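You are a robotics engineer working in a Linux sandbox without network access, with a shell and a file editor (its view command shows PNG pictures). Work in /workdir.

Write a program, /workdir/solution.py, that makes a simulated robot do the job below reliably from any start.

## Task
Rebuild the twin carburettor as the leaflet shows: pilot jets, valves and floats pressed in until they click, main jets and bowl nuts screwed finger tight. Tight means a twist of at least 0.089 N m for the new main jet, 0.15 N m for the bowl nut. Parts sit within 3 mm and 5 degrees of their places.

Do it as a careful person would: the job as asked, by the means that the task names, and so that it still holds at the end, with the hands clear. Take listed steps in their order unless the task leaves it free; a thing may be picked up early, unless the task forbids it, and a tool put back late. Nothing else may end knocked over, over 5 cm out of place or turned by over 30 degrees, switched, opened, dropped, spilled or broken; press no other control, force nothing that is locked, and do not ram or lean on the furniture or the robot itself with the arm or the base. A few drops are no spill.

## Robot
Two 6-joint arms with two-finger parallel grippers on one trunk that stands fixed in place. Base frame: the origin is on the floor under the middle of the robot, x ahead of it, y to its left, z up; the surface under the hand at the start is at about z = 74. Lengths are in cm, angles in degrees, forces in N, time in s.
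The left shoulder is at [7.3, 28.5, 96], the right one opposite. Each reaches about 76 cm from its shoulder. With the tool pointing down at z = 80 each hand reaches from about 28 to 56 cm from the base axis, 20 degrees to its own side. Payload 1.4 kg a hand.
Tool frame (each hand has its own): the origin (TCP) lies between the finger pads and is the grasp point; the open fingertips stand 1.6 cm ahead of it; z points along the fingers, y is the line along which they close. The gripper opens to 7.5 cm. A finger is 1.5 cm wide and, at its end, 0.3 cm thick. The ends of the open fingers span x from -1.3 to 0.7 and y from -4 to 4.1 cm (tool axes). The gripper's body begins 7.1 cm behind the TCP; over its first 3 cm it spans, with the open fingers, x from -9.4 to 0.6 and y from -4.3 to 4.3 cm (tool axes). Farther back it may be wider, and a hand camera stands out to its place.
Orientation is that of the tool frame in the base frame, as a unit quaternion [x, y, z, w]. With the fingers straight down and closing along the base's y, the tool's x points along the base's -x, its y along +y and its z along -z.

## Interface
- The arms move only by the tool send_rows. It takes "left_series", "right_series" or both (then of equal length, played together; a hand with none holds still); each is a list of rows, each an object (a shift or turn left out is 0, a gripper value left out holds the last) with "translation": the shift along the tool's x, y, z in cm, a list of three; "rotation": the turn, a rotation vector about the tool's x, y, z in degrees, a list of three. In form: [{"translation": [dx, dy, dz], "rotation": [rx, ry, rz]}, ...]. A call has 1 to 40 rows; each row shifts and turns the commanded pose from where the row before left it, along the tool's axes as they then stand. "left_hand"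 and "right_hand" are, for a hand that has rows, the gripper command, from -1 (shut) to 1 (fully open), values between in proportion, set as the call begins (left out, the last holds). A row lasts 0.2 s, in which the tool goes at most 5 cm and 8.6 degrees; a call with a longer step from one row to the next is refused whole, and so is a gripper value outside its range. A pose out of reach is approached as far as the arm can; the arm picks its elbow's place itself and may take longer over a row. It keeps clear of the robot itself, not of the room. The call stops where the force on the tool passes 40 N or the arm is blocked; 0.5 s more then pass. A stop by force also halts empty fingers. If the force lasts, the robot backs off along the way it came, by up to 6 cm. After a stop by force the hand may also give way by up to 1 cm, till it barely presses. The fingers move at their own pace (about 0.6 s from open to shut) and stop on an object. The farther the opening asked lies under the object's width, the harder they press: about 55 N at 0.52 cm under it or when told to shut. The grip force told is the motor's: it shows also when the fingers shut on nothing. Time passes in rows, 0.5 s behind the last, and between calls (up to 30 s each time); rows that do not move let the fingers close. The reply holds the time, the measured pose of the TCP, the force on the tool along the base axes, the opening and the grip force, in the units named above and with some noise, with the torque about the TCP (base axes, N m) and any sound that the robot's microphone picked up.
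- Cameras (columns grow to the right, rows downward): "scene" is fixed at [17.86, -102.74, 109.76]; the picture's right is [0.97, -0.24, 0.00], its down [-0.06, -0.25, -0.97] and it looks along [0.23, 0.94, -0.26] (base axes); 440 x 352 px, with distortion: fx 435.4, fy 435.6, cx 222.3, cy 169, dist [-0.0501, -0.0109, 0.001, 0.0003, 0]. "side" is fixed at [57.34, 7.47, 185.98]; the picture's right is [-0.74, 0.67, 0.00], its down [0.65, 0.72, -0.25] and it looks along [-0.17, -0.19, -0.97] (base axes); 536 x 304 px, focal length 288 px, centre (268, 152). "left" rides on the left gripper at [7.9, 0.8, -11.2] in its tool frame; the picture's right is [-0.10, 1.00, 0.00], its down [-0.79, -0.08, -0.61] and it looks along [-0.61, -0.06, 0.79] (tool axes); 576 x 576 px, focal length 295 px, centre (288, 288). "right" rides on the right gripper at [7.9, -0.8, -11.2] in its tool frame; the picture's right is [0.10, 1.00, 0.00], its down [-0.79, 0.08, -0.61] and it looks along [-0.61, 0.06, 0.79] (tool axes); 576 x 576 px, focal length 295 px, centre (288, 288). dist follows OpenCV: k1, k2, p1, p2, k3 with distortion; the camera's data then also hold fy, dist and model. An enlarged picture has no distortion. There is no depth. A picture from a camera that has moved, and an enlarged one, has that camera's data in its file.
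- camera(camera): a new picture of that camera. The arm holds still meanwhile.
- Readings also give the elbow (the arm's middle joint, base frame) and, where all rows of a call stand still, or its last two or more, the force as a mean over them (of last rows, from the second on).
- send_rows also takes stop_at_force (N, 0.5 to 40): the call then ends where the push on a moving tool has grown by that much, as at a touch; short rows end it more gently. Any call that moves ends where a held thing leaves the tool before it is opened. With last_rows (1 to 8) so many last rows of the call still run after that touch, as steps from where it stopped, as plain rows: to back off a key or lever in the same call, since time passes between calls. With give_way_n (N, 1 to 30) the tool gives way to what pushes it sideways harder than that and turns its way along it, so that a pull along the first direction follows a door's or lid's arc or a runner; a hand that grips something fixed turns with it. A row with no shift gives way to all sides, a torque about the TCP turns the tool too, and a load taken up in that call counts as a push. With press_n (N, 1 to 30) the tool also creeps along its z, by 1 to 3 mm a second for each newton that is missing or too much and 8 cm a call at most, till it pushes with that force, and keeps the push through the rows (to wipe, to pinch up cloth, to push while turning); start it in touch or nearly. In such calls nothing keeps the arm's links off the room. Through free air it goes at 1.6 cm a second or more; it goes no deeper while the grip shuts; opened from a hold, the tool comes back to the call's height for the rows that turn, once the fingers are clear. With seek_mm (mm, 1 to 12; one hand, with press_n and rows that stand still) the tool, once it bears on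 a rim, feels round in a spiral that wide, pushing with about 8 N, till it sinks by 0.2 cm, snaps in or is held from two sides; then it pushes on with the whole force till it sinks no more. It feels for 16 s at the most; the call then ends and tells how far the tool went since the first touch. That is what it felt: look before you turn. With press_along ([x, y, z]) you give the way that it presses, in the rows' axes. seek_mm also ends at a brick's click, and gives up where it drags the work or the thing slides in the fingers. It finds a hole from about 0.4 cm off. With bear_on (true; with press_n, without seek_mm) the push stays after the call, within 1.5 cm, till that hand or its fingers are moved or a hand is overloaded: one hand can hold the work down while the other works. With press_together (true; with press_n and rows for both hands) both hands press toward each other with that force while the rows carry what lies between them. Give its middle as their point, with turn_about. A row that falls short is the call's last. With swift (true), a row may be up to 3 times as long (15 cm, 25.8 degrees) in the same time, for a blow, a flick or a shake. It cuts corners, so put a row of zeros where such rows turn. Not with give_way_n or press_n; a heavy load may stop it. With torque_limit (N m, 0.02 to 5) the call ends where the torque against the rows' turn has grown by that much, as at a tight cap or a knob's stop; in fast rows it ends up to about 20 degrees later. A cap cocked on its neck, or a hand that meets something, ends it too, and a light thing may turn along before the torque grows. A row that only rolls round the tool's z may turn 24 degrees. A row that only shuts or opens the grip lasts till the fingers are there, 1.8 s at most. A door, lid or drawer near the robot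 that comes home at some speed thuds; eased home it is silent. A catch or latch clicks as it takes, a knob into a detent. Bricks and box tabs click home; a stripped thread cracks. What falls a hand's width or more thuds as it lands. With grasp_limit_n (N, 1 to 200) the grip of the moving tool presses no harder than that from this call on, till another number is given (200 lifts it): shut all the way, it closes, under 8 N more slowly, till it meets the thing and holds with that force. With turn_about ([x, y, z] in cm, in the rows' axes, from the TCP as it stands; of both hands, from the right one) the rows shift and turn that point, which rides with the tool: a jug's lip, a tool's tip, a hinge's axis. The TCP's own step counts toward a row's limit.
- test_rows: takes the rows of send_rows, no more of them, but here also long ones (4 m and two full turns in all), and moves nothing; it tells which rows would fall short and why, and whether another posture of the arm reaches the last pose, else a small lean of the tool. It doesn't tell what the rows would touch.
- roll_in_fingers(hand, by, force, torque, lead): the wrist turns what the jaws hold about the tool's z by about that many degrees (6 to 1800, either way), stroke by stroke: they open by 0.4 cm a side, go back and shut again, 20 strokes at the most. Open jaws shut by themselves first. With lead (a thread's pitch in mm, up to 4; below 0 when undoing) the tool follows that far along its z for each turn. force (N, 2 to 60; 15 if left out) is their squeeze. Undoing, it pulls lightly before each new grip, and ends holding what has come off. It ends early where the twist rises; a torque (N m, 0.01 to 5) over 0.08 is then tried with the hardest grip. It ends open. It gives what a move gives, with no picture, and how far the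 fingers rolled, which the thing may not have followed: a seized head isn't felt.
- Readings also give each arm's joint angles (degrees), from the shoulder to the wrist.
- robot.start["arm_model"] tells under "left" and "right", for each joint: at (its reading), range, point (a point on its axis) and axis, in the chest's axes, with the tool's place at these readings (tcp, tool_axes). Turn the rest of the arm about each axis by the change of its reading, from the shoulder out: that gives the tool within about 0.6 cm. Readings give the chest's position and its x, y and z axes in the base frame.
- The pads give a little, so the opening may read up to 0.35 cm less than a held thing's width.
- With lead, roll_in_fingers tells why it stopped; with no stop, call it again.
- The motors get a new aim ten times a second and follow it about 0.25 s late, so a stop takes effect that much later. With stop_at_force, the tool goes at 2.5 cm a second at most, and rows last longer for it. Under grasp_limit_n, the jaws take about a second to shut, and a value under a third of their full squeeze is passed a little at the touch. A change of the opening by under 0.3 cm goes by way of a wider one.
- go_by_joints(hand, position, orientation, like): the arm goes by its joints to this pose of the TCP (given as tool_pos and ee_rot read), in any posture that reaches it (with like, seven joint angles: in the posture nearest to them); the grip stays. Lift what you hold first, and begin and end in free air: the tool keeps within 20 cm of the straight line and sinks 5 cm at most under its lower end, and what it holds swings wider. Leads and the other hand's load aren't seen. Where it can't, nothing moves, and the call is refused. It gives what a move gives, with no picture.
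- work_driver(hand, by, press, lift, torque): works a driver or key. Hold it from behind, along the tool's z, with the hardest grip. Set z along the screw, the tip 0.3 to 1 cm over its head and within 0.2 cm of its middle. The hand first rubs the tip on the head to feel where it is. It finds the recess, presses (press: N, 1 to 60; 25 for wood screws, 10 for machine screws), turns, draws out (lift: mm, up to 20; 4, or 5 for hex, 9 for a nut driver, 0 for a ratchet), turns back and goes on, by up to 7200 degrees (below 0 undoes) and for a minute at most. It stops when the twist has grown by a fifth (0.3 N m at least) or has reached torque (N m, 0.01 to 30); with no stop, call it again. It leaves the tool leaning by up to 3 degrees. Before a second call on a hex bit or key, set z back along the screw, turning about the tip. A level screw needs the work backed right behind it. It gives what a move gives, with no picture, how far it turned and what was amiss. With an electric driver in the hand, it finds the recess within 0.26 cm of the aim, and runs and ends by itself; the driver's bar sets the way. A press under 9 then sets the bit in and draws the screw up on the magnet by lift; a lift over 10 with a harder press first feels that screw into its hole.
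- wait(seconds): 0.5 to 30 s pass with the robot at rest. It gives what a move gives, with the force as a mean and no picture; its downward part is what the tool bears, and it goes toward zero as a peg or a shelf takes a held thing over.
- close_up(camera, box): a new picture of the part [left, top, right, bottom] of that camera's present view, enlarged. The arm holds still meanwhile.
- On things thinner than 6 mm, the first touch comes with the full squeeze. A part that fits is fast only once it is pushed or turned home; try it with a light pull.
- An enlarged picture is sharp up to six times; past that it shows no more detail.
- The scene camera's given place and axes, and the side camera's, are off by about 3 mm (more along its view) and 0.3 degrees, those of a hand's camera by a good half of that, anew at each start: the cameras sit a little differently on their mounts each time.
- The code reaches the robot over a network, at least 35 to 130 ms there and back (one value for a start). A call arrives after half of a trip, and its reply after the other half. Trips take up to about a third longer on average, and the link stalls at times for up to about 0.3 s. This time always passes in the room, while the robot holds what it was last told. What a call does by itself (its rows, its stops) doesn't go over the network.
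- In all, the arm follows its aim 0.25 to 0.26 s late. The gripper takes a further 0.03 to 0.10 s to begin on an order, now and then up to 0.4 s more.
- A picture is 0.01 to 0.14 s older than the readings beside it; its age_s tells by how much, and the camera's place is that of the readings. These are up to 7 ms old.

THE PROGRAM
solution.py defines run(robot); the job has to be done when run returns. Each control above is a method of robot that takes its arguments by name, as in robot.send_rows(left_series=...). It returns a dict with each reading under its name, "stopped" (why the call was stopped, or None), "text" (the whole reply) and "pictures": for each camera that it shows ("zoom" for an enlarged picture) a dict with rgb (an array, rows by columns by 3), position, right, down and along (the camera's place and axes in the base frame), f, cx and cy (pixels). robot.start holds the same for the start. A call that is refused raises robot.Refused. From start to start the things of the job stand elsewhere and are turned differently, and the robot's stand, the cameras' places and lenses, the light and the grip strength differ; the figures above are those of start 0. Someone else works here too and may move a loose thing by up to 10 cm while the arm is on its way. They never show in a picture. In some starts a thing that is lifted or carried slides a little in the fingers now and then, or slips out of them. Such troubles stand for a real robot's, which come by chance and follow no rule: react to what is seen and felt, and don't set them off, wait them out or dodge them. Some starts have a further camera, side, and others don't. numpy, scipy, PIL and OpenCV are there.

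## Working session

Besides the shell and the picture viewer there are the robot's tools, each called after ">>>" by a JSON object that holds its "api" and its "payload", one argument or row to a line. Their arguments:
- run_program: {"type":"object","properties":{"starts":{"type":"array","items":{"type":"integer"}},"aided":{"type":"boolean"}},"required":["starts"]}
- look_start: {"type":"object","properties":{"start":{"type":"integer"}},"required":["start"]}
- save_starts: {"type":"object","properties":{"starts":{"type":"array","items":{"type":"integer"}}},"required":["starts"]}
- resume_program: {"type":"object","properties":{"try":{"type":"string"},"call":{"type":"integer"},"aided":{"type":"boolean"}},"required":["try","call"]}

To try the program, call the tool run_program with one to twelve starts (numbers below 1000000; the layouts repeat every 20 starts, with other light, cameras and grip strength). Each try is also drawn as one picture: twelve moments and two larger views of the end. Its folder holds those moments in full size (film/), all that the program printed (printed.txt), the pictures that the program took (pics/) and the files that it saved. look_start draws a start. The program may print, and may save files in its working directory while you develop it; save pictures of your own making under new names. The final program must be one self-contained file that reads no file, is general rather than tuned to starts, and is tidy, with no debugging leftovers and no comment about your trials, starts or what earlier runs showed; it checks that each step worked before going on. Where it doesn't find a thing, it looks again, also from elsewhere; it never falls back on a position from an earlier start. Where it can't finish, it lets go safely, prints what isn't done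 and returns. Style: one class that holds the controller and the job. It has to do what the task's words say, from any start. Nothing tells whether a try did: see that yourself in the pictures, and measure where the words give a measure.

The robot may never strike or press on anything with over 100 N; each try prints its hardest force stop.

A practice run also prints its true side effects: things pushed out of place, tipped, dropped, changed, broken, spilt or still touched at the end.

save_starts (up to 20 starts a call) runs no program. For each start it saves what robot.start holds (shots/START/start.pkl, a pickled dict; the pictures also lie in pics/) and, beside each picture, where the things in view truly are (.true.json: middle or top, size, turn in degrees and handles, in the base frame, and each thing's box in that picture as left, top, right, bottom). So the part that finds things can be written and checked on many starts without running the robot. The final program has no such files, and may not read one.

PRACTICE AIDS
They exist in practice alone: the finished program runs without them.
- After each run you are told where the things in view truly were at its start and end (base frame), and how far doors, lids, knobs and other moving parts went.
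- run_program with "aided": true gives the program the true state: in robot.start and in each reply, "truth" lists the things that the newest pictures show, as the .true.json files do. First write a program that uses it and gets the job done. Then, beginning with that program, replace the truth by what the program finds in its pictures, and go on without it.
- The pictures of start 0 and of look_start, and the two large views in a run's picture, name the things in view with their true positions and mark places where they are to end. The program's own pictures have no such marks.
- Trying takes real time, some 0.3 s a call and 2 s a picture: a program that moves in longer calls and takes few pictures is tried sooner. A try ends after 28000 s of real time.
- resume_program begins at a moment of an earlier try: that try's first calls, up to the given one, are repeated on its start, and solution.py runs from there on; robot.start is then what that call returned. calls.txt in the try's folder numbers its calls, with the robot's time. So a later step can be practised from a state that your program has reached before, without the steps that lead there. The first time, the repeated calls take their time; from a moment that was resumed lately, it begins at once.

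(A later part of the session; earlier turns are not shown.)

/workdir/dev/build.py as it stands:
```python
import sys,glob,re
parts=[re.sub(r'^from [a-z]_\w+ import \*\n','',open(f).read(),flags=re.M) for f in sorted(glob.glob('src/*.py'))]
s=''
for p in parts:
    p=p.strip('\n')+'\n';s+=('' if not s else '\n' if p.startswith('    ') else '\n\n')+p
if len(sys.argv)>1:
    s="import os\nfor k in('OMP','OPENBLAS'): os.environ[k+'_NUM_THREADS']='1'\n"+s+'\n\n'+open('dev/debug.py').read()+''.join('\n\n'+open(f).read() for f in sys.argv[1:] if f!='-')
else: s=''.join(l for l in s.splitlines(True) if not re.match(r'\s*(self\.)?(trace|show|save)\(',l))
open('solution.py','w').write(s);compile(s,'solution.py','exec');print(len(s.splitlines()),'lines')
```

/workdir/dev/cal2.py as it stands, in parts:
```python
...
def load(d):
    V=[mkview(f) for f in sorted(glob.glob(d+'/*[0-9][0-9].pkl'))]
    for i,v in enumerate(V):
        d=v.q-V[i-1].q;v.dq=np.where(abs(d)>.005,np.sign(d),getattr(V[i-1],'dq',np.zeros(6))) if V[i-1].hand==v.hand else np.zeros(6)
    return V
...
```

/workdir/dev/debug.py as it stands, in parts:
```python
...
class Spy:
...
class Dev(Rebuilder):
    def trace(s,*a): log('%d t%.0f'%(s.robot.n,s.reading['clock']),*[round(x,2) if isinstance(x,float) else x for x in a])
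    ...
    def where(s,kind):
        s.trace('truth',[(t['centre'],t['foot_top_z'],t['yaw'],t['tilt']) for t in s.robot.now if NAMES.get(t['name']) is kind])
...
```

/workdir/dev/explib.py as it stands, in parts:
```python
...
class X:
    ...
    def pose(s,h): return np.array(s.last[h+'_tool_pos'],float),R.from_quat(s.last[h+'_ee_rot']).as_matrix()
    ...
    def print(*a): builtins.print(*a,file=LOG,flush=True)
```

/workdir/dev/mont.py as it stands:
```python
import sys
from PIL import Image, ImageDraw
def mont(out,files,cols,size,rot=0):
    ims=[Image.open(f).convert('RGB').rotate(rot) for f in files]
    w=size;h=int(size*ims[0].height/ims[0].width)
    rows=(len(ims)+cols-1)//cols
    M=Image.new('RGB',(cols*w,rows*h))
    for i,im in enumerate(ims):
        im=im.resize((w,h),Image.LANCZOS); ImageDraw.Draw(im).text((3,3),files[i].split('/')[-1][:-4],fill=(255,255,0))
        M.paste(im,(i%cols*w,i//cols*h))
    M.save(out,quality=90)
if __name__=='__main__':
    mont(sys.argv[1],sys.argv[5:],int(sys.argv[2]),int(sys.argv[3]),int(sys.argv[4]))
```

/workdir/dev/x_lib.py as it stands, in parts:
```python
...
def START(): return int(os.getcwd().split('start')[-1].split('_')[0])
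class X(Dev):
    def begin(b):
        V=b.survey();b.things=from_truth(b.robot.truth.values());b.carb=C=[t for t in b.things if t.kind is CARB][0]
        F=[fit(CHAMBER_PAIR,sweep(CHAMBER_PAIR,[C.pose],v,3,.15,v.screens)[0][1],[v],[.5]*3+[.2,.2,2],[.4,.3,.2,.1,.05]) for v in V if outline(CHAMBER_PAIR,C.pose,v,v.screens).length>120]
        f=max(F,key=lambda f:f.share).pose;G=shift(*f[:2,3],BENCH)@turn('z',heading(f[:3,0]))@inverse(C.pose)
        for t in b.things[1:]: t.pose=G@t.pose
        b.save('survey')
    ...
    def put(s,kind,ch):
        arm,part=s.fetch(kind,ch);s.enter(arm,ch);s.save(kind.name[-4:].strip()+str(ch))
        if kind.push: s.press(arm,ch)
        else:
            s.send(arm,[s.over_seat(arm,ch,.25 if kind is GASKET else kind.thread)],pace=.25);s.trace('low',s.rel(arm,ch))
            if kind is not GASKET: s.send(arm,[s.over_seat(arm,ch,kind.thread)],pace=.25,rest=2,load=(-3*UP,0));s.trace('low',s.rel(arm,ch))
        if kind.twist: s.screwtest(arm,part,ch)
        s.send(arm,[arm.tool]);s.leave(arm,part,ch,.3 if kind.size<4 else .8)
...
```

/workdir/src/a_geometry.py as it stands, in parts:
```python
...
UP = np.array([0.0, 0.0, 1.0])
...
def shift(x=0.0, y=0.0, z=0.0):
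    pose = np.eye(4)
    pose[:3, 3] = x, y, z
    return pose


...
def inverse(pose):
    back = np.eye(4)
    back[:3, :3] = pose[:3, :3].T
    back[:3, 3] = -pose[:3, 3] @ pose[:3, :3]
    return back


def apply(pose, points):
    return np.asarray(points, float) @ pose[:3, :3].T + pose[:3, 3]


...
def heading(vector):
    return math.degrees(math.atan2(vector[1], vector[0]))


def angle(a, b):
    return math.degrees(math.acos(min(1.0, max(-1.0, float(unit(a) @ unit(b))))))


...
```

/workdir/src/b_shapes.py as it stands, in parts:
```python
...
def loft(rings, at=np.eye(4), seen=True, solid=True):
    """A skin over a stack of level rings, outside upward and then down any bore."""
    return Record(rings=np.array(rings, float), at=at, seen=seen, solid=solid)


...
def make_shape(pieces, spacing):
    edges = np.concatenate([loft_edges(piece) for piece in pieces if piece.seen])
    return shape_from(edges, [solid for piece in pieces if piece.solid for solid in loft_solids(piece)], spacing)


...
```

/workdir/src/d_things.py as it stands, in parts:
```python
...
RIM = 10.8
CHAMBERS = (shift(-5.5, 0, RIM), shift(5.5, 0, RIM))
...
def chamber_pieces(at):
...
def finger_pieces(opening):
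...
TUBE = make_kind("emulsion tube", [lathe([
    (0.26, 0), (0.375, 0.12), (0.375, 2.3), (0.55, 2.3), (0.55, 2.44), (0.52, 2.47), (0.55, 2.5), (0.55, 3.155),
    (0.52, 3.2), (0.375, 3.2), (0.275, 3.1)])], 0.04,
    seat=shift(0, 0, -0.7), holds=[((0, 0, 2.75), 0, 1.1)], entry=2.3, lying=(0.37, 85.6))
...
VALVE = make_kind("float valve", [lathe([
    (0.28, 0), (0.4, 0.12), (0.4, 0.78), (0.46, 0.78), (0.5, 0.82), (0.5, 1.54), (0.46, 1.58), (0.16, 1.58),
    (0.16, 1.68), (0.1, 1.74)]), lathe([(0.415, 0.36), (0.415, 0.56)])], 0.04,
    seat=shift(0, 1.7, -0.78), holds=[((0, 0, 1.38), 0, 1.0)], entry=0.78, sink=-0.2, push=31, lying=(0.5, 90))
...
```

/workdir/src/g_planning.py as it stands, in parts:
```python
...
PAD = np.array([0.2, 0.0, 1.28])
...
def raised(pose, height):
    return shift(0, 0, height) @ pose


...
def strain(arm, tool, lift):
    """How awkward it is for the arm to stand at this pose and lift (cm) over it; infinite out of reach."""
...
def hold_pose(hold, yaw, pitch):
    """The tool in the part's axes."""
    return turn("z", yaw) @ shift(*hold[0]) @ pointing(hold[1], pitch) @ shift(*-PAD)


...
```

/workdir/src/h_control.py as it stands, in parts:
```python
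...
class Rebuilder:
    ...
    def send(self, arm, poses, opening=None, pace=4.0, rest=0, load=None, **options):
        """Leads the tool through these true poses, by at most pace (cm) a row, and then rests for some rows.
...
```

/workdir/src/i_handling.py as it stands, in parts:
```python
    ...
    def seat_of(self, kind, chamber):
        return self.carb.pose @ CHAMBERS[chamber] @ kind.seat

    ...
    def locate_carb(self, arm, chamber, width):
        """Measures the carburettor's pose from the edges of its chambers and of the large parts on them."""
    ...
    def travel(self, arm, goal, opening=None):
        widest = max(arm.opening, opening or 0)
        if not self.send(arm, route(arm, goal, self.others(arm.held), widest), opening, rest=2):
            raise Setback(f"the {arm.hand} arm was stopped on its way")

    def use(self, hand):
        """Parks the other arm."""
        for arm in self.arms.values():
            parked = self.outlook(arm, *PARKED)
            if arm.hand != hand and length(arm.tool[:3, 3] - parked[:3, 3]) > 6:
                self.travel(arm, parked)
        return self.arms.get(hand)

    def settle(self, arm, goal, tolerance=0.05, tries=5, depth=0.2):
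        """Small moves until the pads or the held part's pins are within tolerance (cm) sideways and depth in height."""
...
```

```bash
cd /workdir && ls runs | tail -7 && cat > dev/x6.py <<'E'
import traceback
def run(robot):
    s=X(Spy(robot));s.begin();S=START()
    def report(tag,arm,F):
        T=inverse(F)@arm.tool;s.trace(tag,'op',arm.opening,'tip',apply(T,[.2,0,1.6]),'y',T[:3,1],'z',T[:3,2],'F',arm.force,s.reading[arm.hand+'_gripper_force'])
        pickle.dump((tag,T,arm.opening,arm.force),open('cal.p','ab'))
    if S==7:
        arm=s.arms['right']
        at=lambda h:s.carb.pose@shift(0,0,RIM)@hold_pose(((0,-1,.32-h),90,0),0,0)
        s.travel(arm,at(-2),1.0);s.locate_carb(arm,1,20)
        for h in(.3,.6,.9,1.2,1.5,1.8,2.1,2.4):
            s.settle(arm,at(h),.1,3,.08);s.locate_carb(arm,1,24)
            s.send(arm,[],5.5,rest=5);report('WALL %g'%h,arm,s.carb.pose@shift(0,0,RIM));o=arm.opening
            s.send(arm,[],1.0,rest=2);s.send(arm,[],o+.1,rest=5);report('soft %g'%h,arm,s.carb.pose@shift(0,0,RIM));s.send(arm,[],1.0,rest=2)
        s.send(arm,[at(-3)],pace=.8);return
    s.put(TUBE,0)
    if S==13: opts=[(0,10),(-10,20),(-10,0),(10,40),(10,30)]
    if S==18: opts=[(90,30),(90,20),(90,40),(80,20),(60,10),(50,0)]
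    for y,p in opts:
        at=lambda h,yy:raised(s.seat_of(VALVE,0),h)@hold_pose(VALVE.holds[0],yy,p)
        c=sorted([(strain(a,at(0,yy),3),a.hand,yy) for a in s.arms.values() for yy in(y,180-y)])[0];s.trace('=== OPT',y,p,c)
        if c[0]>20: continue
        arm=s.use(c[1]);yy=c[2];s.travel(arm,at(3,yy),.9);s.locate_carb(arm,0,11);s.settle(arm,at(1,yy),.1,2);s.locate_carb(arm,0,8);s.settle(arm,at(.8,yy))
        if S==13:
            s.send(arm,[],.4,rest=2)
            for h in(.5,.25,0):
                s.settle(arm,at(h,yy),.08,3,.06);s.send(arm,[],1.7,rest=4);s.locate_carb(arm,0,8);report('OPEN %g'%h,arm,s.carb.pose@CHAMBERS[0]);s.send(arm,[],.4,rest=2)
        else:
            for h in(.5,.3,.1,-.1,-.3):
                s.send(arm,[at(h,yy)],pace=.2,rest=2);s.locate_carb(arm,0,8);report('DOWN %g'%h,arm,s.carb.pose@CHAMBERS[0])
        s.send(arm,[at(3,yy)],pace=.6,rest=1)
E
python dev/build.py dev/x_lib.py dev/x6.py
```

```text
017_start7
018_start0
018_start1
018_start13
018_start18
018_start5
018_start7
1301 lines
```

>>> {"api": "run_program", "payload": {
  "starts": [7,13,18],
  "aided": true
}}

```text
start 7: the program ran to its end; ended at 215 s after 115 calls; force stops 0; side effects: none; picture: runs/019_start7/film.png
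truly, at the start (base frame, cm): twin carburettor middle [41.0, -6.0, 80.2], turned -90.0 degrees; emulsion tube middle [32.2, 10.4, 76.4], turned -70.0 degrees; bowl gasket middle [42.8, 14.0, 75.9], turned -90.0 degrees; carburettor bowl middle [33.0, 30.5, 76.3], turned 82.0 degrees; emulsion tube middle [35.5, -25.1, 76.4], turned -136.0 degrees; bowl gasket middle [42.8, -36.0, 75.9], turned -90.0 degrees; carburettor bowl middle [46.5, -24.7, 76.5], turned 149.0 degrees; new main jet middle [27.2, 21.2, 77.5], turned -90.0 degrees; new pilot jet middle [46.2, 7.3, 75.1], turned -138.0 degrees; float valve middle [22.9, 20.3, 74.9], turned 72.0 degrees; carburettor float middle [27.4, 5.1, 75.2], turned -168.0 degrees; bowl nut middle [34.4, 19.1, 76.7], turned -107.0 degrees; new main jet middle [27.2, -28.8, 77.5], turned -90.0 degrees; new pilot jet middle [42.0, -42.1, 75.1], turned 106.0 degrees; float valve middle [22.4, -29.2, 74.9], turned 61.0 degrees; carburettor float middle [38.5, -49.5, 75.2], turned 135.0 degrees
truly, at the end (base frame, cm): twin carburettor middle [41.0, -6.0, 80.2], turned -90.0 degrees; emulsion tube middle [32.2, 10.4, 76.4], turned -70.0 degrees; bowl gasket middle [42.8, 14.0, 75.9], turned -90.0 degrees; carburettor bowl middle [33.0, 30.5, 76.3], turned 82.0 degrees; emulsion tube middle [35.5, -25.1, 76.4], turned -136.0 degrees; bowl gasket middle [42.8, -36.0, 75.9], turned -90.0 degrees; carburettor bowl middle [46.5, -24.7, 76.5], turned 149.0 degrees; new main jet middle [27.2, 21.2, 77.5], turned -90.0 degrees; new pilot jet middle [46.2, 7.3, 75.1], turned -138.0 degrees; float valve middle [22.9, 20.3, 74.9], turned 72.0 degrees; carburettor float middle [27.4, 5.1, 75.2], turned -168.0 degrees; bowl nut middle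 [34.4, 19.1, 76.7], turned -107.0 degrees; new main jet middle [27.2, -28.8, 77.5], turned -90.0 degrees; new pilot jet middle [42.0, -42.1, 75.1], turned 106.0 degrees; float valve middle [22.4, -29.2, 74.9], turned 61.0 degrees; carburettor float middle [38.5, -49.5, 75.2], turned 135.0 degrees

start 13: the program ran to its end; ended at 328 s after 209 calls; force stops 0; side effects: none; picture: runs/019_start13/film.png
truly, at the start (base frame, cm): twin carburettor middle [42.2, -0.8, 80.2], turned -88.0 degrees; emulsion tube middle [29.6, 22.8, 76.4], turned 140.0 degrees; bowl gasket middle [42.8, 19.0, 75.9], turned -90.0 degrees; carburettor bowl middle [43.6, 35.1, 76.4], turned -167.0 degrees; emulsion tube middle [27.9, -40.3, 75.6], turned -113.0 degrees; bowl gasket middle [41.1, -30.3, 75.9], turned -85.0 degrees; carburettor bowl middle [40.2, -20.3, 76.5], turned -85.0 degrees; new main jet middle [27.2, 26.2, 77.5], turned -90.0 degrees; new pilot jet middle [24.7, 12.4, 75.1], turned -112.0 degrees; float valve middle [36.5, 34.9, 74.9], turned -167.0 degrees; carburettor float middle [26.7, 40.4, 75.2], turned -96.0 degrees; bowl nut middle [27.6, 6.4, 75.9], turned -72.0 degrees; new main jet middle [25.0, -24.5, 77.5], turned -85.0 degrees; new pilot jet middle [35.5, -39.1, 75.1], turned 143.0 degrees; float valve middle [30.7, -29.6, 75.7], turned -83.0 degrees; carburettor float middle [25.7, -0.1, 75.2], turned 107.0 degrees
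truly, at the end (base frame, cm): twin carburettor middle [42.2, -0.8, 80.2], turned -88.0 degrees; emulsion tube middle [41.9, 4.7, 85.7], turned -171.0 degrees; bowl gasket middle [42.8, 19.0, 75.9], turned -90.0 degrees; carburettor bowl middle [43.6, 35.1, 76.4], turned -167.0 degrees; emulsion tube middle [27.9, -40.3, 75.6], turned -113.0 degrees; bowl gasket middle [41.1, -30.3, 75.9], turned -85.0 degrees; carburettor bowl middle [40.2, -20.3, 76.5], turned -85.0 degrees; new main jet middle [27.2, 26.2, 77.5], turned -90.0 degrees; new pilot jet middle [24.7, 12.4, 75.1], turned -112.0 degrees; float valve middle [36.5, 34.9, 74.9], turned -167.0 degrees; carburettor float middle [26.7, 40.4, 75.2], turned -96.0 degrees; bowl nut middle [27.6, 6.4, 75.9], turned -72.0 degrees; new main jet middle [25.0, -24.5, 77.5], turned -85.0 degrees; new pilot jet middle [35.5, -39.1, 75.1], turned 143.0 degrees; float valve middle [30.7, -29.6, 75.7], turned -83.0 degrees; carburettor float middle [25.7, -0.1, 75.2], turned 107.0 degrees

start 18: the program crashed; ended at 262 s after 172 calls; force stops 0; side effects: none; picture: runs/019_start18/film.png
truly, at the start (base frame, cm): twin carburettor middle [42.6, -10.9, 80.2], turned -87.0 degrees; emulsion tube middle [26.7, -7.9, 75.6], turned -46.0 degrees; bowl gasket middle [43.3, 8.5, 75.9], turned -91.0 degrees; carburettor bowl middle [46.8, 20.2, 76.5], turned -58.0 degrees; emulsion tube middle [32.8, -0.8, 75.6], turned 93.0 degrees; bowl gasket middle [42.8, -41.0, 75.9], turned -90.0 degrees; carburettor bowl middle [42.8, -31.0, 76.5], turned -90.0 degrees; new main jet middle [27.8, 15.9, 77.5], turned -91.0 degrees; new pilot jet middle [32.0, 12.6, 75.9], turned 166.0 degrees; float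 valve middle [35.0, 15.3, 75.7], turned 62.0 degrees; carburettor float middle [33.5, 32.5, 75.2], turned -99.0 degrees; bowl nut middle [22.1, 21.6, 75.9], turned -139.0 degrees; new main jet middle [27.2, -33.8, 77.5], turned -90.0 degrees; new pilot jet middle [27.4, -24.5, 75.1], turned -34.0 degrees; float valve middle [23.6, -44.9, 74.9], turned -5.0 degrees; carburettor float middle [24.7, -17.0, 75.2], turned 130.0 degrees
truly, at the end (base frame, cm): twin carburettor middle [42.6, -11.1, 80.2], turned -88.0 degrees; emulsion tube middle [42.3, -5.6, 85.7], turned -154.0 degrees; bowl gasket middle [43.3, 8.5, 75.9], turned -91.0 degrees; carburettor bowl middle [46.8, 20.2, 76.5], turned -58.0 degrees; emulsion tube middle [32.8, -0.8, 75.6], turned 93.0 degrees; bowl gasket middle [42.8, -41.0, 75.9], turned -90.0 degrees; carburettor bowl middle [42.8, -31.0, 76.5], turned -90.0 degrees; new main jet middle [27.8, 15.9, 77.5], turned -91.0 degrees; new pilot jet middle [32.0, 12.6, 75.9], turned 166.0 degrees; float valve middle [35.0, 15.3, 75.7], turned 62.0 degrees; carburettor float middle [33.5, 32.5, 75.2], turned -99.0 degrees; bowl nut middle [22.1, 21.6, 75.9], turned -139.0 degrees; new pilot jet middle [27.4, -24.5, 75.1], turned -34.0 degrees; carburettor float middle [24.7, -17.0, 75.2], turned 130.0 degrees; bowl nut middle [36.2, -51.3, 75.9], turned 145.0 degrees; carburettor leaflet middle [65.0, -1.0, 87.3], turned -90.0 degrees
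Traceback (most recent call last):
  File "solution.py", line 1293, in run
    arm=s.use(c[1]);yy=c[2];s.travel(arm,at(3,yy),.9);s.locate_carb(arm,0,11);s.settle(arm,at(1,yy),.1,2);s.locate_carb(arm,0,8);s.settle(arm,at(.8,yy))
                                                      ~~~~~~~~~~~~~^^^^^^^^^^
  File "solution.py", line 1033, in locate_carb
    raise Setback("the carburettor is not where it was")
<run_path>.Setback: the carburettor is not where it was
```

```bash
cd /workdir && grep -h "WALL\|soft" runs/019_start7/log.txt | sed 's/ y \[.*F / F /' | cut -c1-130; cat > /tmp/a.py <<'E'
exec(open('/workdir/dev/off.py').read())
dense=make_shape(chamber_pieces(np.eye(4))+[loft(p.rings,TUBE.seat@p.at) for p in TUBE.pieces],.03);P=dense.points[(dense.points[:,2]>.3)&dense.sharp]
for s in(13,18):
    f=open(f'runs/019_start{s}/cal.p','rb')
    while 1:
        try: tag,T,op,F=pickle.load(f)
        except EOFError: break
        o=''
        for fp in finger_pieces(op):
            sh=make_shape([fp],.05);L=np.c_[apply(inverse(T),P),np.ones(len(P))]
            g=np.where((sh.planes[:,24:]@L.T).max(1)<=0,(sh.planes[:,:24]@L.T).max(1),9).min(0);o+='| %.2f %s %s'%(g.min(),P[g.argmin()].round(1),L[g.argmin(),[0,2]])
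        print(tag,'yaw %d p %d op %.2f'%(heading(T[:3,1])-90,angle(T[:3,2],-UP),op),apply(T,PAD),F[2],o)
E
python /tmp/a.py; tail -3 runs/019_start18/log.txt
```

```text
59 t115 WALL 0.3 op 3.68 tip [ 0.03 -1.02 -0.44] F [ 0.39 -0.06 -0.05] 0.1
61 t118 soft 0.3 op 3.68 tip [ 0.04 -0.9  -0.43] F [0.59 0.54 0.28] 0.1
66 t128 WALL 0.6 op 3.6 tip [ 0.03 -1.06 -0.66] F [-0.38 -0.68 -0.69] 0.1
68 t131 soft 0.6 op 3.6 tip [ 0.   -1.04 -0.67] F [0.2  0.02 0.2 ] 0.1
74 t142 WALL 0.9 op 3.56 tip [ 0.01 -1.06 -0.76] F [ 0.07 -0.09  0.11] 0.1
76 t145 soft 0.9 op 3.56 tip [-0.01 -1.04 -0.77] F [0.19 0.13 0.71] 0.1
81 t155 WALL 1.2 op 3.42 tip [ 0.02 -1.03 -1.16] F [-1.17 -0.72  0.29] 0.0
83 t158 soft 1.2 op 3.36 tip [ 0.01 -1.06 -1.3 ] F [-1.   -0.63 -0.04] 0.0
89 t169 WALL 1.5 op 3.28 tip [-0.01 -1.14 -1.56] F [ 0.35  0.43 -0.54] 0.0
91 t172 soft 1.5 op 3.32 tip [ 0.   -1.16 -1.46] F [-1.05 -0.42 -0.83] 0.0
97 t182 WALL 1.8 op 3.24 tip [-0.02 -1.06 -1.68] F [-0.38 -0.23  0.35] 0.1
99 t186 soft 1.8 op 3.16 tip [ 0.01 -1.   -1.84] F [0.26 0.11 0.33] 0.1
104 t195 WALL 2.1 op 3.08 tip [ 0.   -1.01 -2.13] F [-1.45 -1.12 -0.84] 0.0
106 t199 soft 2.1 op 3.08 tip [-0.02 -1.03 -2.12] F [-0.34 -0.03 -0.11] 0.1
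111 t208 WALL 2.4 op 3.04 tip [-0.01 -1.03 -2.25] F [-2.59 -2.17 -0.26] 0.0
113 t212 soft 2.4 op 3.0 tip [ 0.02 -1.03 -2.26] F [-0.62 -0.42  0.1 ] 0.0
OPEN 0.5 yaw 0 p 10 op 1.20 [0.05 1.66 1.11] 0.69 | 0.07 [0.  0.5 2.5] [-0.   -0.05]| 0.10 [0.8 2.6 1.5] [-0.57  1.02]
OPEN 0.25 yaw 0 p 9 op 1.08 [-0.2   1.65  0.68] -0.53 | 0.05 [-0.   0.5  2.5] [-0.27 -0.44]| 0.06 [-0.8  2.6  1.5] [0.69 0.36]
OPEN 0 yaw 0 p 9 op 1.00 [-0.06  1.68  0.48] -0.48 | 0.05 [-0.   0.5  2.5] [-0.19 -0.66]| 0.04 [-0.8  2.6  1.5] [0.7  0.16]
OPEN 0.5 yaw -10 p 20 op 1.40 [0.02 1.74 1.29] 0.17 | 0.08 [0.1 0.5 2.5] [-0.47  0.29]| 0.08 [0.8 2.6 1.5] [-0.4   1.29]
OPEN 0.25 yaw -10 p 20 op 1.24 [0.04 1.74 0.82] 0.06 | 0.08 [0.1 0.5 2.5] [-0.61 -0.17]| 0.08 [0.8 2.6 1.5] [-0.54  0.83]
OPEN 0 yaw -9 p 20 op 1.20 [0.06 1.7  0.65] 0.79 | 0.04 [0.1 0.5 2.5] [-0.64 -0.33]| 0.11 [-0.8  2.6  1.5] [0.81 0.15]
OPEN 0.5 yaw -10 p 0 op 1.32 [0.04 1.71 1.19] -0.79 | 0.05 [0.1 0.5 2.5] [-0.06  0.01]| 0.10 [0.8 2.6 1.5] [-0.34  0.97]
OPEN 0.25 yaw -10 p 0 op 1.24 [-0.01  1.69  0.93] -0.34 | 0.01 [0.1 0.5 2.5] [-0.11 -0.25]| 0.12 [0.8 2.6 1.5] [-0.38  0.72]
OPEN 0 yaw -10 p 0 op 1.12 [-0.    1.72  0.66] 0.1 | 0.04 [0.1 0.5 2.5] [-0.11 -0.52]| 0.11 [0.8 2.6 1.5] [-0.38  0.44]
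OPEN 0.5 yaw 10 p 39 op 1.20 [-0.11  1.66  0.92] -0.6 | 0.06 [-0.1  0.5  2.5] [-0.63 -0.03]| 0.12 [-0.8  2.6  1.5] [0.18 0.53]
OPEN 0.25 yaw 9 p 40 op 1.20 [0.02 1.66 1.  ] 0.25 | 0.04 [-0.1  0.5  2.5] [-0.49 -0.04]| 0.14 [-0.8  2.6  1.5] [0.33 0.51]
OPEN 0 yaw 10 p 39 op 1.08 [-0.    1.68  0.53] 1.1 | 0.05 [-0.2  0.5  2.5] [-0.73 -0.45]| 0.12 [-0.8  2.6  1.5] [0.02 0.17]
OPEN 0.5 yaw 10 p 29 op 1.20 [-0.06  1.68  0.96] 0.01 | 0.06 [-0.1  0.5  2.5] [-0.33 -0.14]| 0.11 [-0.8  2.6  1.5] [0.37 0.56]
OPEN 0.25 yaw 9 p 30 op 1.08 [0.03 1.66 0.83] 0.75 | 0.06 [-0.1  0.5  2.5] [-0.34 -0.28]| 0.14 [0.8 2.6 1.5] [-0.88  1.15]
OPEN 0 yaw 10 p 30 op 1.04 [-0.02  1.7   0.6 ] 1.24 | 0.08 [-0.2  0.5  2.5] [-0.4  -0.52]| 0.12 [-0.8  2.6  1.5] [0.22 0.22]
DOWN 0.5 yaw 89 p 30 op 0.95 [0.08 1.67 1.1 ] 0.48 | 0.12 [0.5 0.2 2.5] [ 0.75 -0.6 ]| -0.00 [-0.4  0.3  2.5] [ 0.68 -0.56]
DOWN 0.3 yaw -269 p 30 op 0.95 [0.1  1.66 1.08] 0.64 | 0.11 [0.5 0.2 2.5] [ 0.74 -0.64]| -0.03 [-0.5  0.3  2.5] [ 0.66 -0.59]
DOWN 0.1 yaw 89 p 29 op 0.95 [-0.1   1.52  0.77] -0.41 | -0.09 [0.5 0.1 2.5] [ 0.59 -0.89]| 0.10 [-0.5  0.   2.5] [ 0.68 -0.94]
DOWN -0.1 yaw 89 p 29 op 0.95 [-0.    1.64  0.43] 0.45 | 0.02 [0.5 0.4 1.6] [ 0.7 -0.3]| 0.02 [-0.5  0.4  1.6] [ 0.71 -0.3 ]
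DOWN -0.3 yaw -269 p 29 op 0.95 [-0.    1.63  0.43] 1.26 | 0.02 [0.5 0.4 1.6] [ 0.71 -0.3 ]| 0.01 [-0.5  0.4  1.6] [ 0.7  -0.29]
DOWN 0.5 yaw 89 p 20 op 0.88 [0.05 1.79 1.52] 3.04 | 0.24 [0.8 2.6 1.5] [-0.58  1.59]| 0.28 [-0.8  2.6  1.5] [-0.58  1.58]
DOWN 0.3 yaw -269 p 20 op 0.88 [0.06 1.78 1.53] 6.84 | 0.46 [0.3 0.5 2.5] [ 1.1  -0.05]| 0.40 [-0.2  0.5  2.5] [ 1.07 -0.04]
DOWN 0.1 yaw -269 p 20 op 0.88 [-0.02  1.77  1.49] 7.83 | 0.26 [0.8 2.6 1.5] [-0.6   1.58]| 0.25 [-0.8  2.6  1.5] [-0.6   1.57]
DOWN -0.1 yaw 89 p 20 op 0.90 [0.04 1.8  1.49] 13.54 | 0.23 [0.8 2.6 1.5] [-0.58  1.57]| 0.25 [-0.8  2.6  1.5] [-0.58  1.57]
DOWN -0.3 yaw -269 p 20 op 0.90 [0.05 1.81 1.48] 17.19 | 0.20 [0.8 2.6 1.5] [-0.57  1.54]| 0.24 [-0.8  2.6  1.5] [-0.57  1.55]
DOWN 0.5 yaw -269 p 40 op 0.95 [0.18 1.85 1.41] 0.79 | 0.19 [0.5 0.2 2.5] [ 0.77 -0.57]| -0.06 [-0.4  0.4  2.5] [ 0.64 -0.47]
DOWN 0.3 yaw 89 p 40 op 0.95 [0.11 1.95 1.24] 1.74 | 0.12 [0.5 0.2 2.5] [ 0.75 -0.79]| -0.03 [-0.5  0.3  2.5] [ 0.66 -0.73]
DOWN 0.1 yaw -269 p 40 op 0.95 [-0.03  1.81  1.13] 1.67 | -0.03 [0.5 0.1 2.5] [ 0.66 -0.83]| 0.03 [-0.5  0.   2.5] [ 0.71 -0.88]
DOWN -0.1 yaw -269 p 40 op 0.92 [-0.02  1.82  1.11] 5.98 | -0.02 [0.5 0.1 2.5] [ 0.65 -0.88]| 0.00 [-0.5  0.   2.5] [ 0.68 -0.9 ]
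DOWN -0.3 yaw 89 p 41 op 0.92 [0.01 1.82 1.09] 6.89 | -0.00 [0.5 0.  2.5] [ 0.66 -0.94]| -0.02 [-0.5  0.   2.5] [ 0.67 -0.94]
DOWN 0.5 yaw 80 p 20 op 0.88 [-0.03  1.69  1.27] 0.34 | 0.14 [0.2 0.5 2.5] [ 0.84 -0.21]| 0.24 [-0.8  2.6  1.5] [-0.63  1.34]
DOWN 0.3 yaw 80 p 19 op 0.88 [0.02 1.57 1.04] 0.29 | 0.00 [0.3 0.5 2.5] [ 0.7 -0.4]| 0.26 [-0.8  2.6  1.5] [-0.81  1.15]
DOWN 0.1 yaw 80 p 19 op 0.88 [-0.13  1.62  0.96] 0.84 | -0.03 [0.2 0.5 2.5] [ 0.67 -0.48]| 0.09 [-0.8  2.6  1.5] [-0.81  1.07]
DOWN -0.1 yaw 79 p 19 op 0.88 [-0.12  1.71  0.85] 3.71 | -0.01 [0.2 0.5 2.5] [ 0.69 -0.61]| 0.05 [-0.8  2.6  1.5] [-0.75  0.92]
DOWN -0.3 yaw 79 p 19 op 0.88 [-0.26  1.67  0.64] 6.66 | -0.15 [0.3 0.5 2.5] [ 0.55 -0.81]| -0.13 [-0.8  2.6  1.5] [-0.84  0.71]
169 t258 DOWN -0.3 op 0.88 tip [-0.25  1.77  0.35] y [-0.92  0.16  0.01] z [ 0.04  0.32 -0.91] F [-0.88  0.49  6.66] 0.1
170 t260 === OPT 60 10 (0.5, 'right', 60)
172 t262 carb [0.19 0.39 0.13] [ 0.02 -0.01 -0.52] share 0.20 len 98.9
```

```bash
cd /workdir
grep -v " turn " runs/018_start1/log.txt | sed -n '/= bowl 0/,$p' | grep -v "^  " | cut -c1-140 | head -30; rm -f pics/m.jpg; python dev/mont.py pics/m.jpg 5 400 0 runs/019_start18/v/0169_carb.jpg runs/019_start18/v/0172_carb.jpg $(ls runs/018_start1/v/*locate.jpg | sed -n 4,5p) runs/018_start18/v/0176_held.jpg runs/018_start18/v/0202_held.jpg runs/018_start18/v/0206_carb.jpg $(ls runs/018_start18/v/019*locate.jpg)
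```

```text
81 t132 ===== bowl 0 [np.float64(3.3), np.float64(5.3)]
81 t132 left room 0.92 1.26 q [  8.  51. -11.  49.  10. -84.] [-32.  56. -47.  71.   4. -23.] cpu 0.03
83 t138 locate [0.71 0.35 0.01] [0.19 0.27 1.38] share 0.30 len 92.2
Traceback (most recent call last):
<run_path>.Setback: the bowl is not where it was

83 t138 ===== bowl nut 0 [np.float64(3.1)]
83 t138 left room 1.5 1.5 q [-63.  56. -21.  64.   6.  33.] [ -24.   46.  -30.   71.  -10. -105.] cpu 0.04
86 t149 locate [ 0.59 -0.17  0.04] [ 0.06 -0.15  0.6 ] share 0.70 len 37.6
91 t153 locate [ 0.02  0.01 -0.01] [ 0.01 -0.08 -0.06] share 0.71 len 36.4
97 t159 shut 1.58 27.6 [-0.04  0.    0.01  0.07 -0.11 -0.19]
100 t169 held [ 0.02  0.1  -0.09] [-0.15  0.11  0.  ] share 0.72 len 24.5
101 t169 carb [0.02 0.12 0.11] [0.05 0.08 0.24] share 0.60 len 206.1
104 t171 carb [0.06 0.   0.03] [0.08 0.03 0.14] share 0.56 len 187.0
108 t175 hover [ 0.06 -0.02] h 2.77 tilt 0.1 F [ 2.6 -1.2  0.5] T [-0.01, 0.02, 0.03] op 1.58
109 t176 down [ 0.06 -0.03] h 2.58 tilt 0.1 F [ 1.6  0.  -0.3] T [0.01, 0.0, -0.01] op 1.58
110 t178 bear [0.36 0.35] h 1.55 tilt 1.4 F [ 0.8 -0.  -0.2] T [0.02, 0.03, 0.01] op 1.58
110 t178 SAVED nut0
111 t180 low [-0.03 -0.07] h 0.45 tilt 0.5 F [ 3.7 -2.2  1.2] T [0.04, 0.2, 0.04] op 1.58
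112 t182 low [-0.01  0.  ] h 0.31 tilt 0.2 F [ 0.3 -0.   3.2] T [-0.03, -0.05, 0.01] op 1.58
113 t183 STROKE 0 15 total 0 [-0.01  0.03] h 0.30 tilt 0.1 F [-1.1  0.6  1.7] T [-0.03, -0.06, -0.01] op 1.62
119 t188 carb [-0.05 -0.07 -0.06] [-0.02  0.02 -0.15] share 0.55 len 165.8
120 t188 locate [ 0.02 -0.    0.05] [-0.21 -0.23  0.17] share 0.73 len 36.0
120 t188 truth [([48.0, 3.9, 88.1], [86.2, 90.1], -113.0, 0)]
120 t188 SEAT [ -0.01  -0.     0.46  -0.09  -0.05 -14.79]
122 t190 carb [-0.03  0.04 -0.03] [0.03 0.06 0.01] share 0.63 len 174.7
126 t194 shut 1.62 14.1 [ 0.04 -0.    0.1  -0.34  0.15 -0.07]
126 t194 STROKE 1 0 total 15 [ 0.02 -0.06] h 0.46 tilt 0.2 F [-1.7  1.1  0.3] T [-0.06, -0.11, -0.02] op 1.62
129 t196 carb [-0.04 -0.04  0.  ] [-0.02  0.07 -0.08] share 0.60 len 177.0
130 t196 locate [-0.08 -0.01  0.  ] [-0.4   0.01  0.82] share 0.70 len 37.3
```

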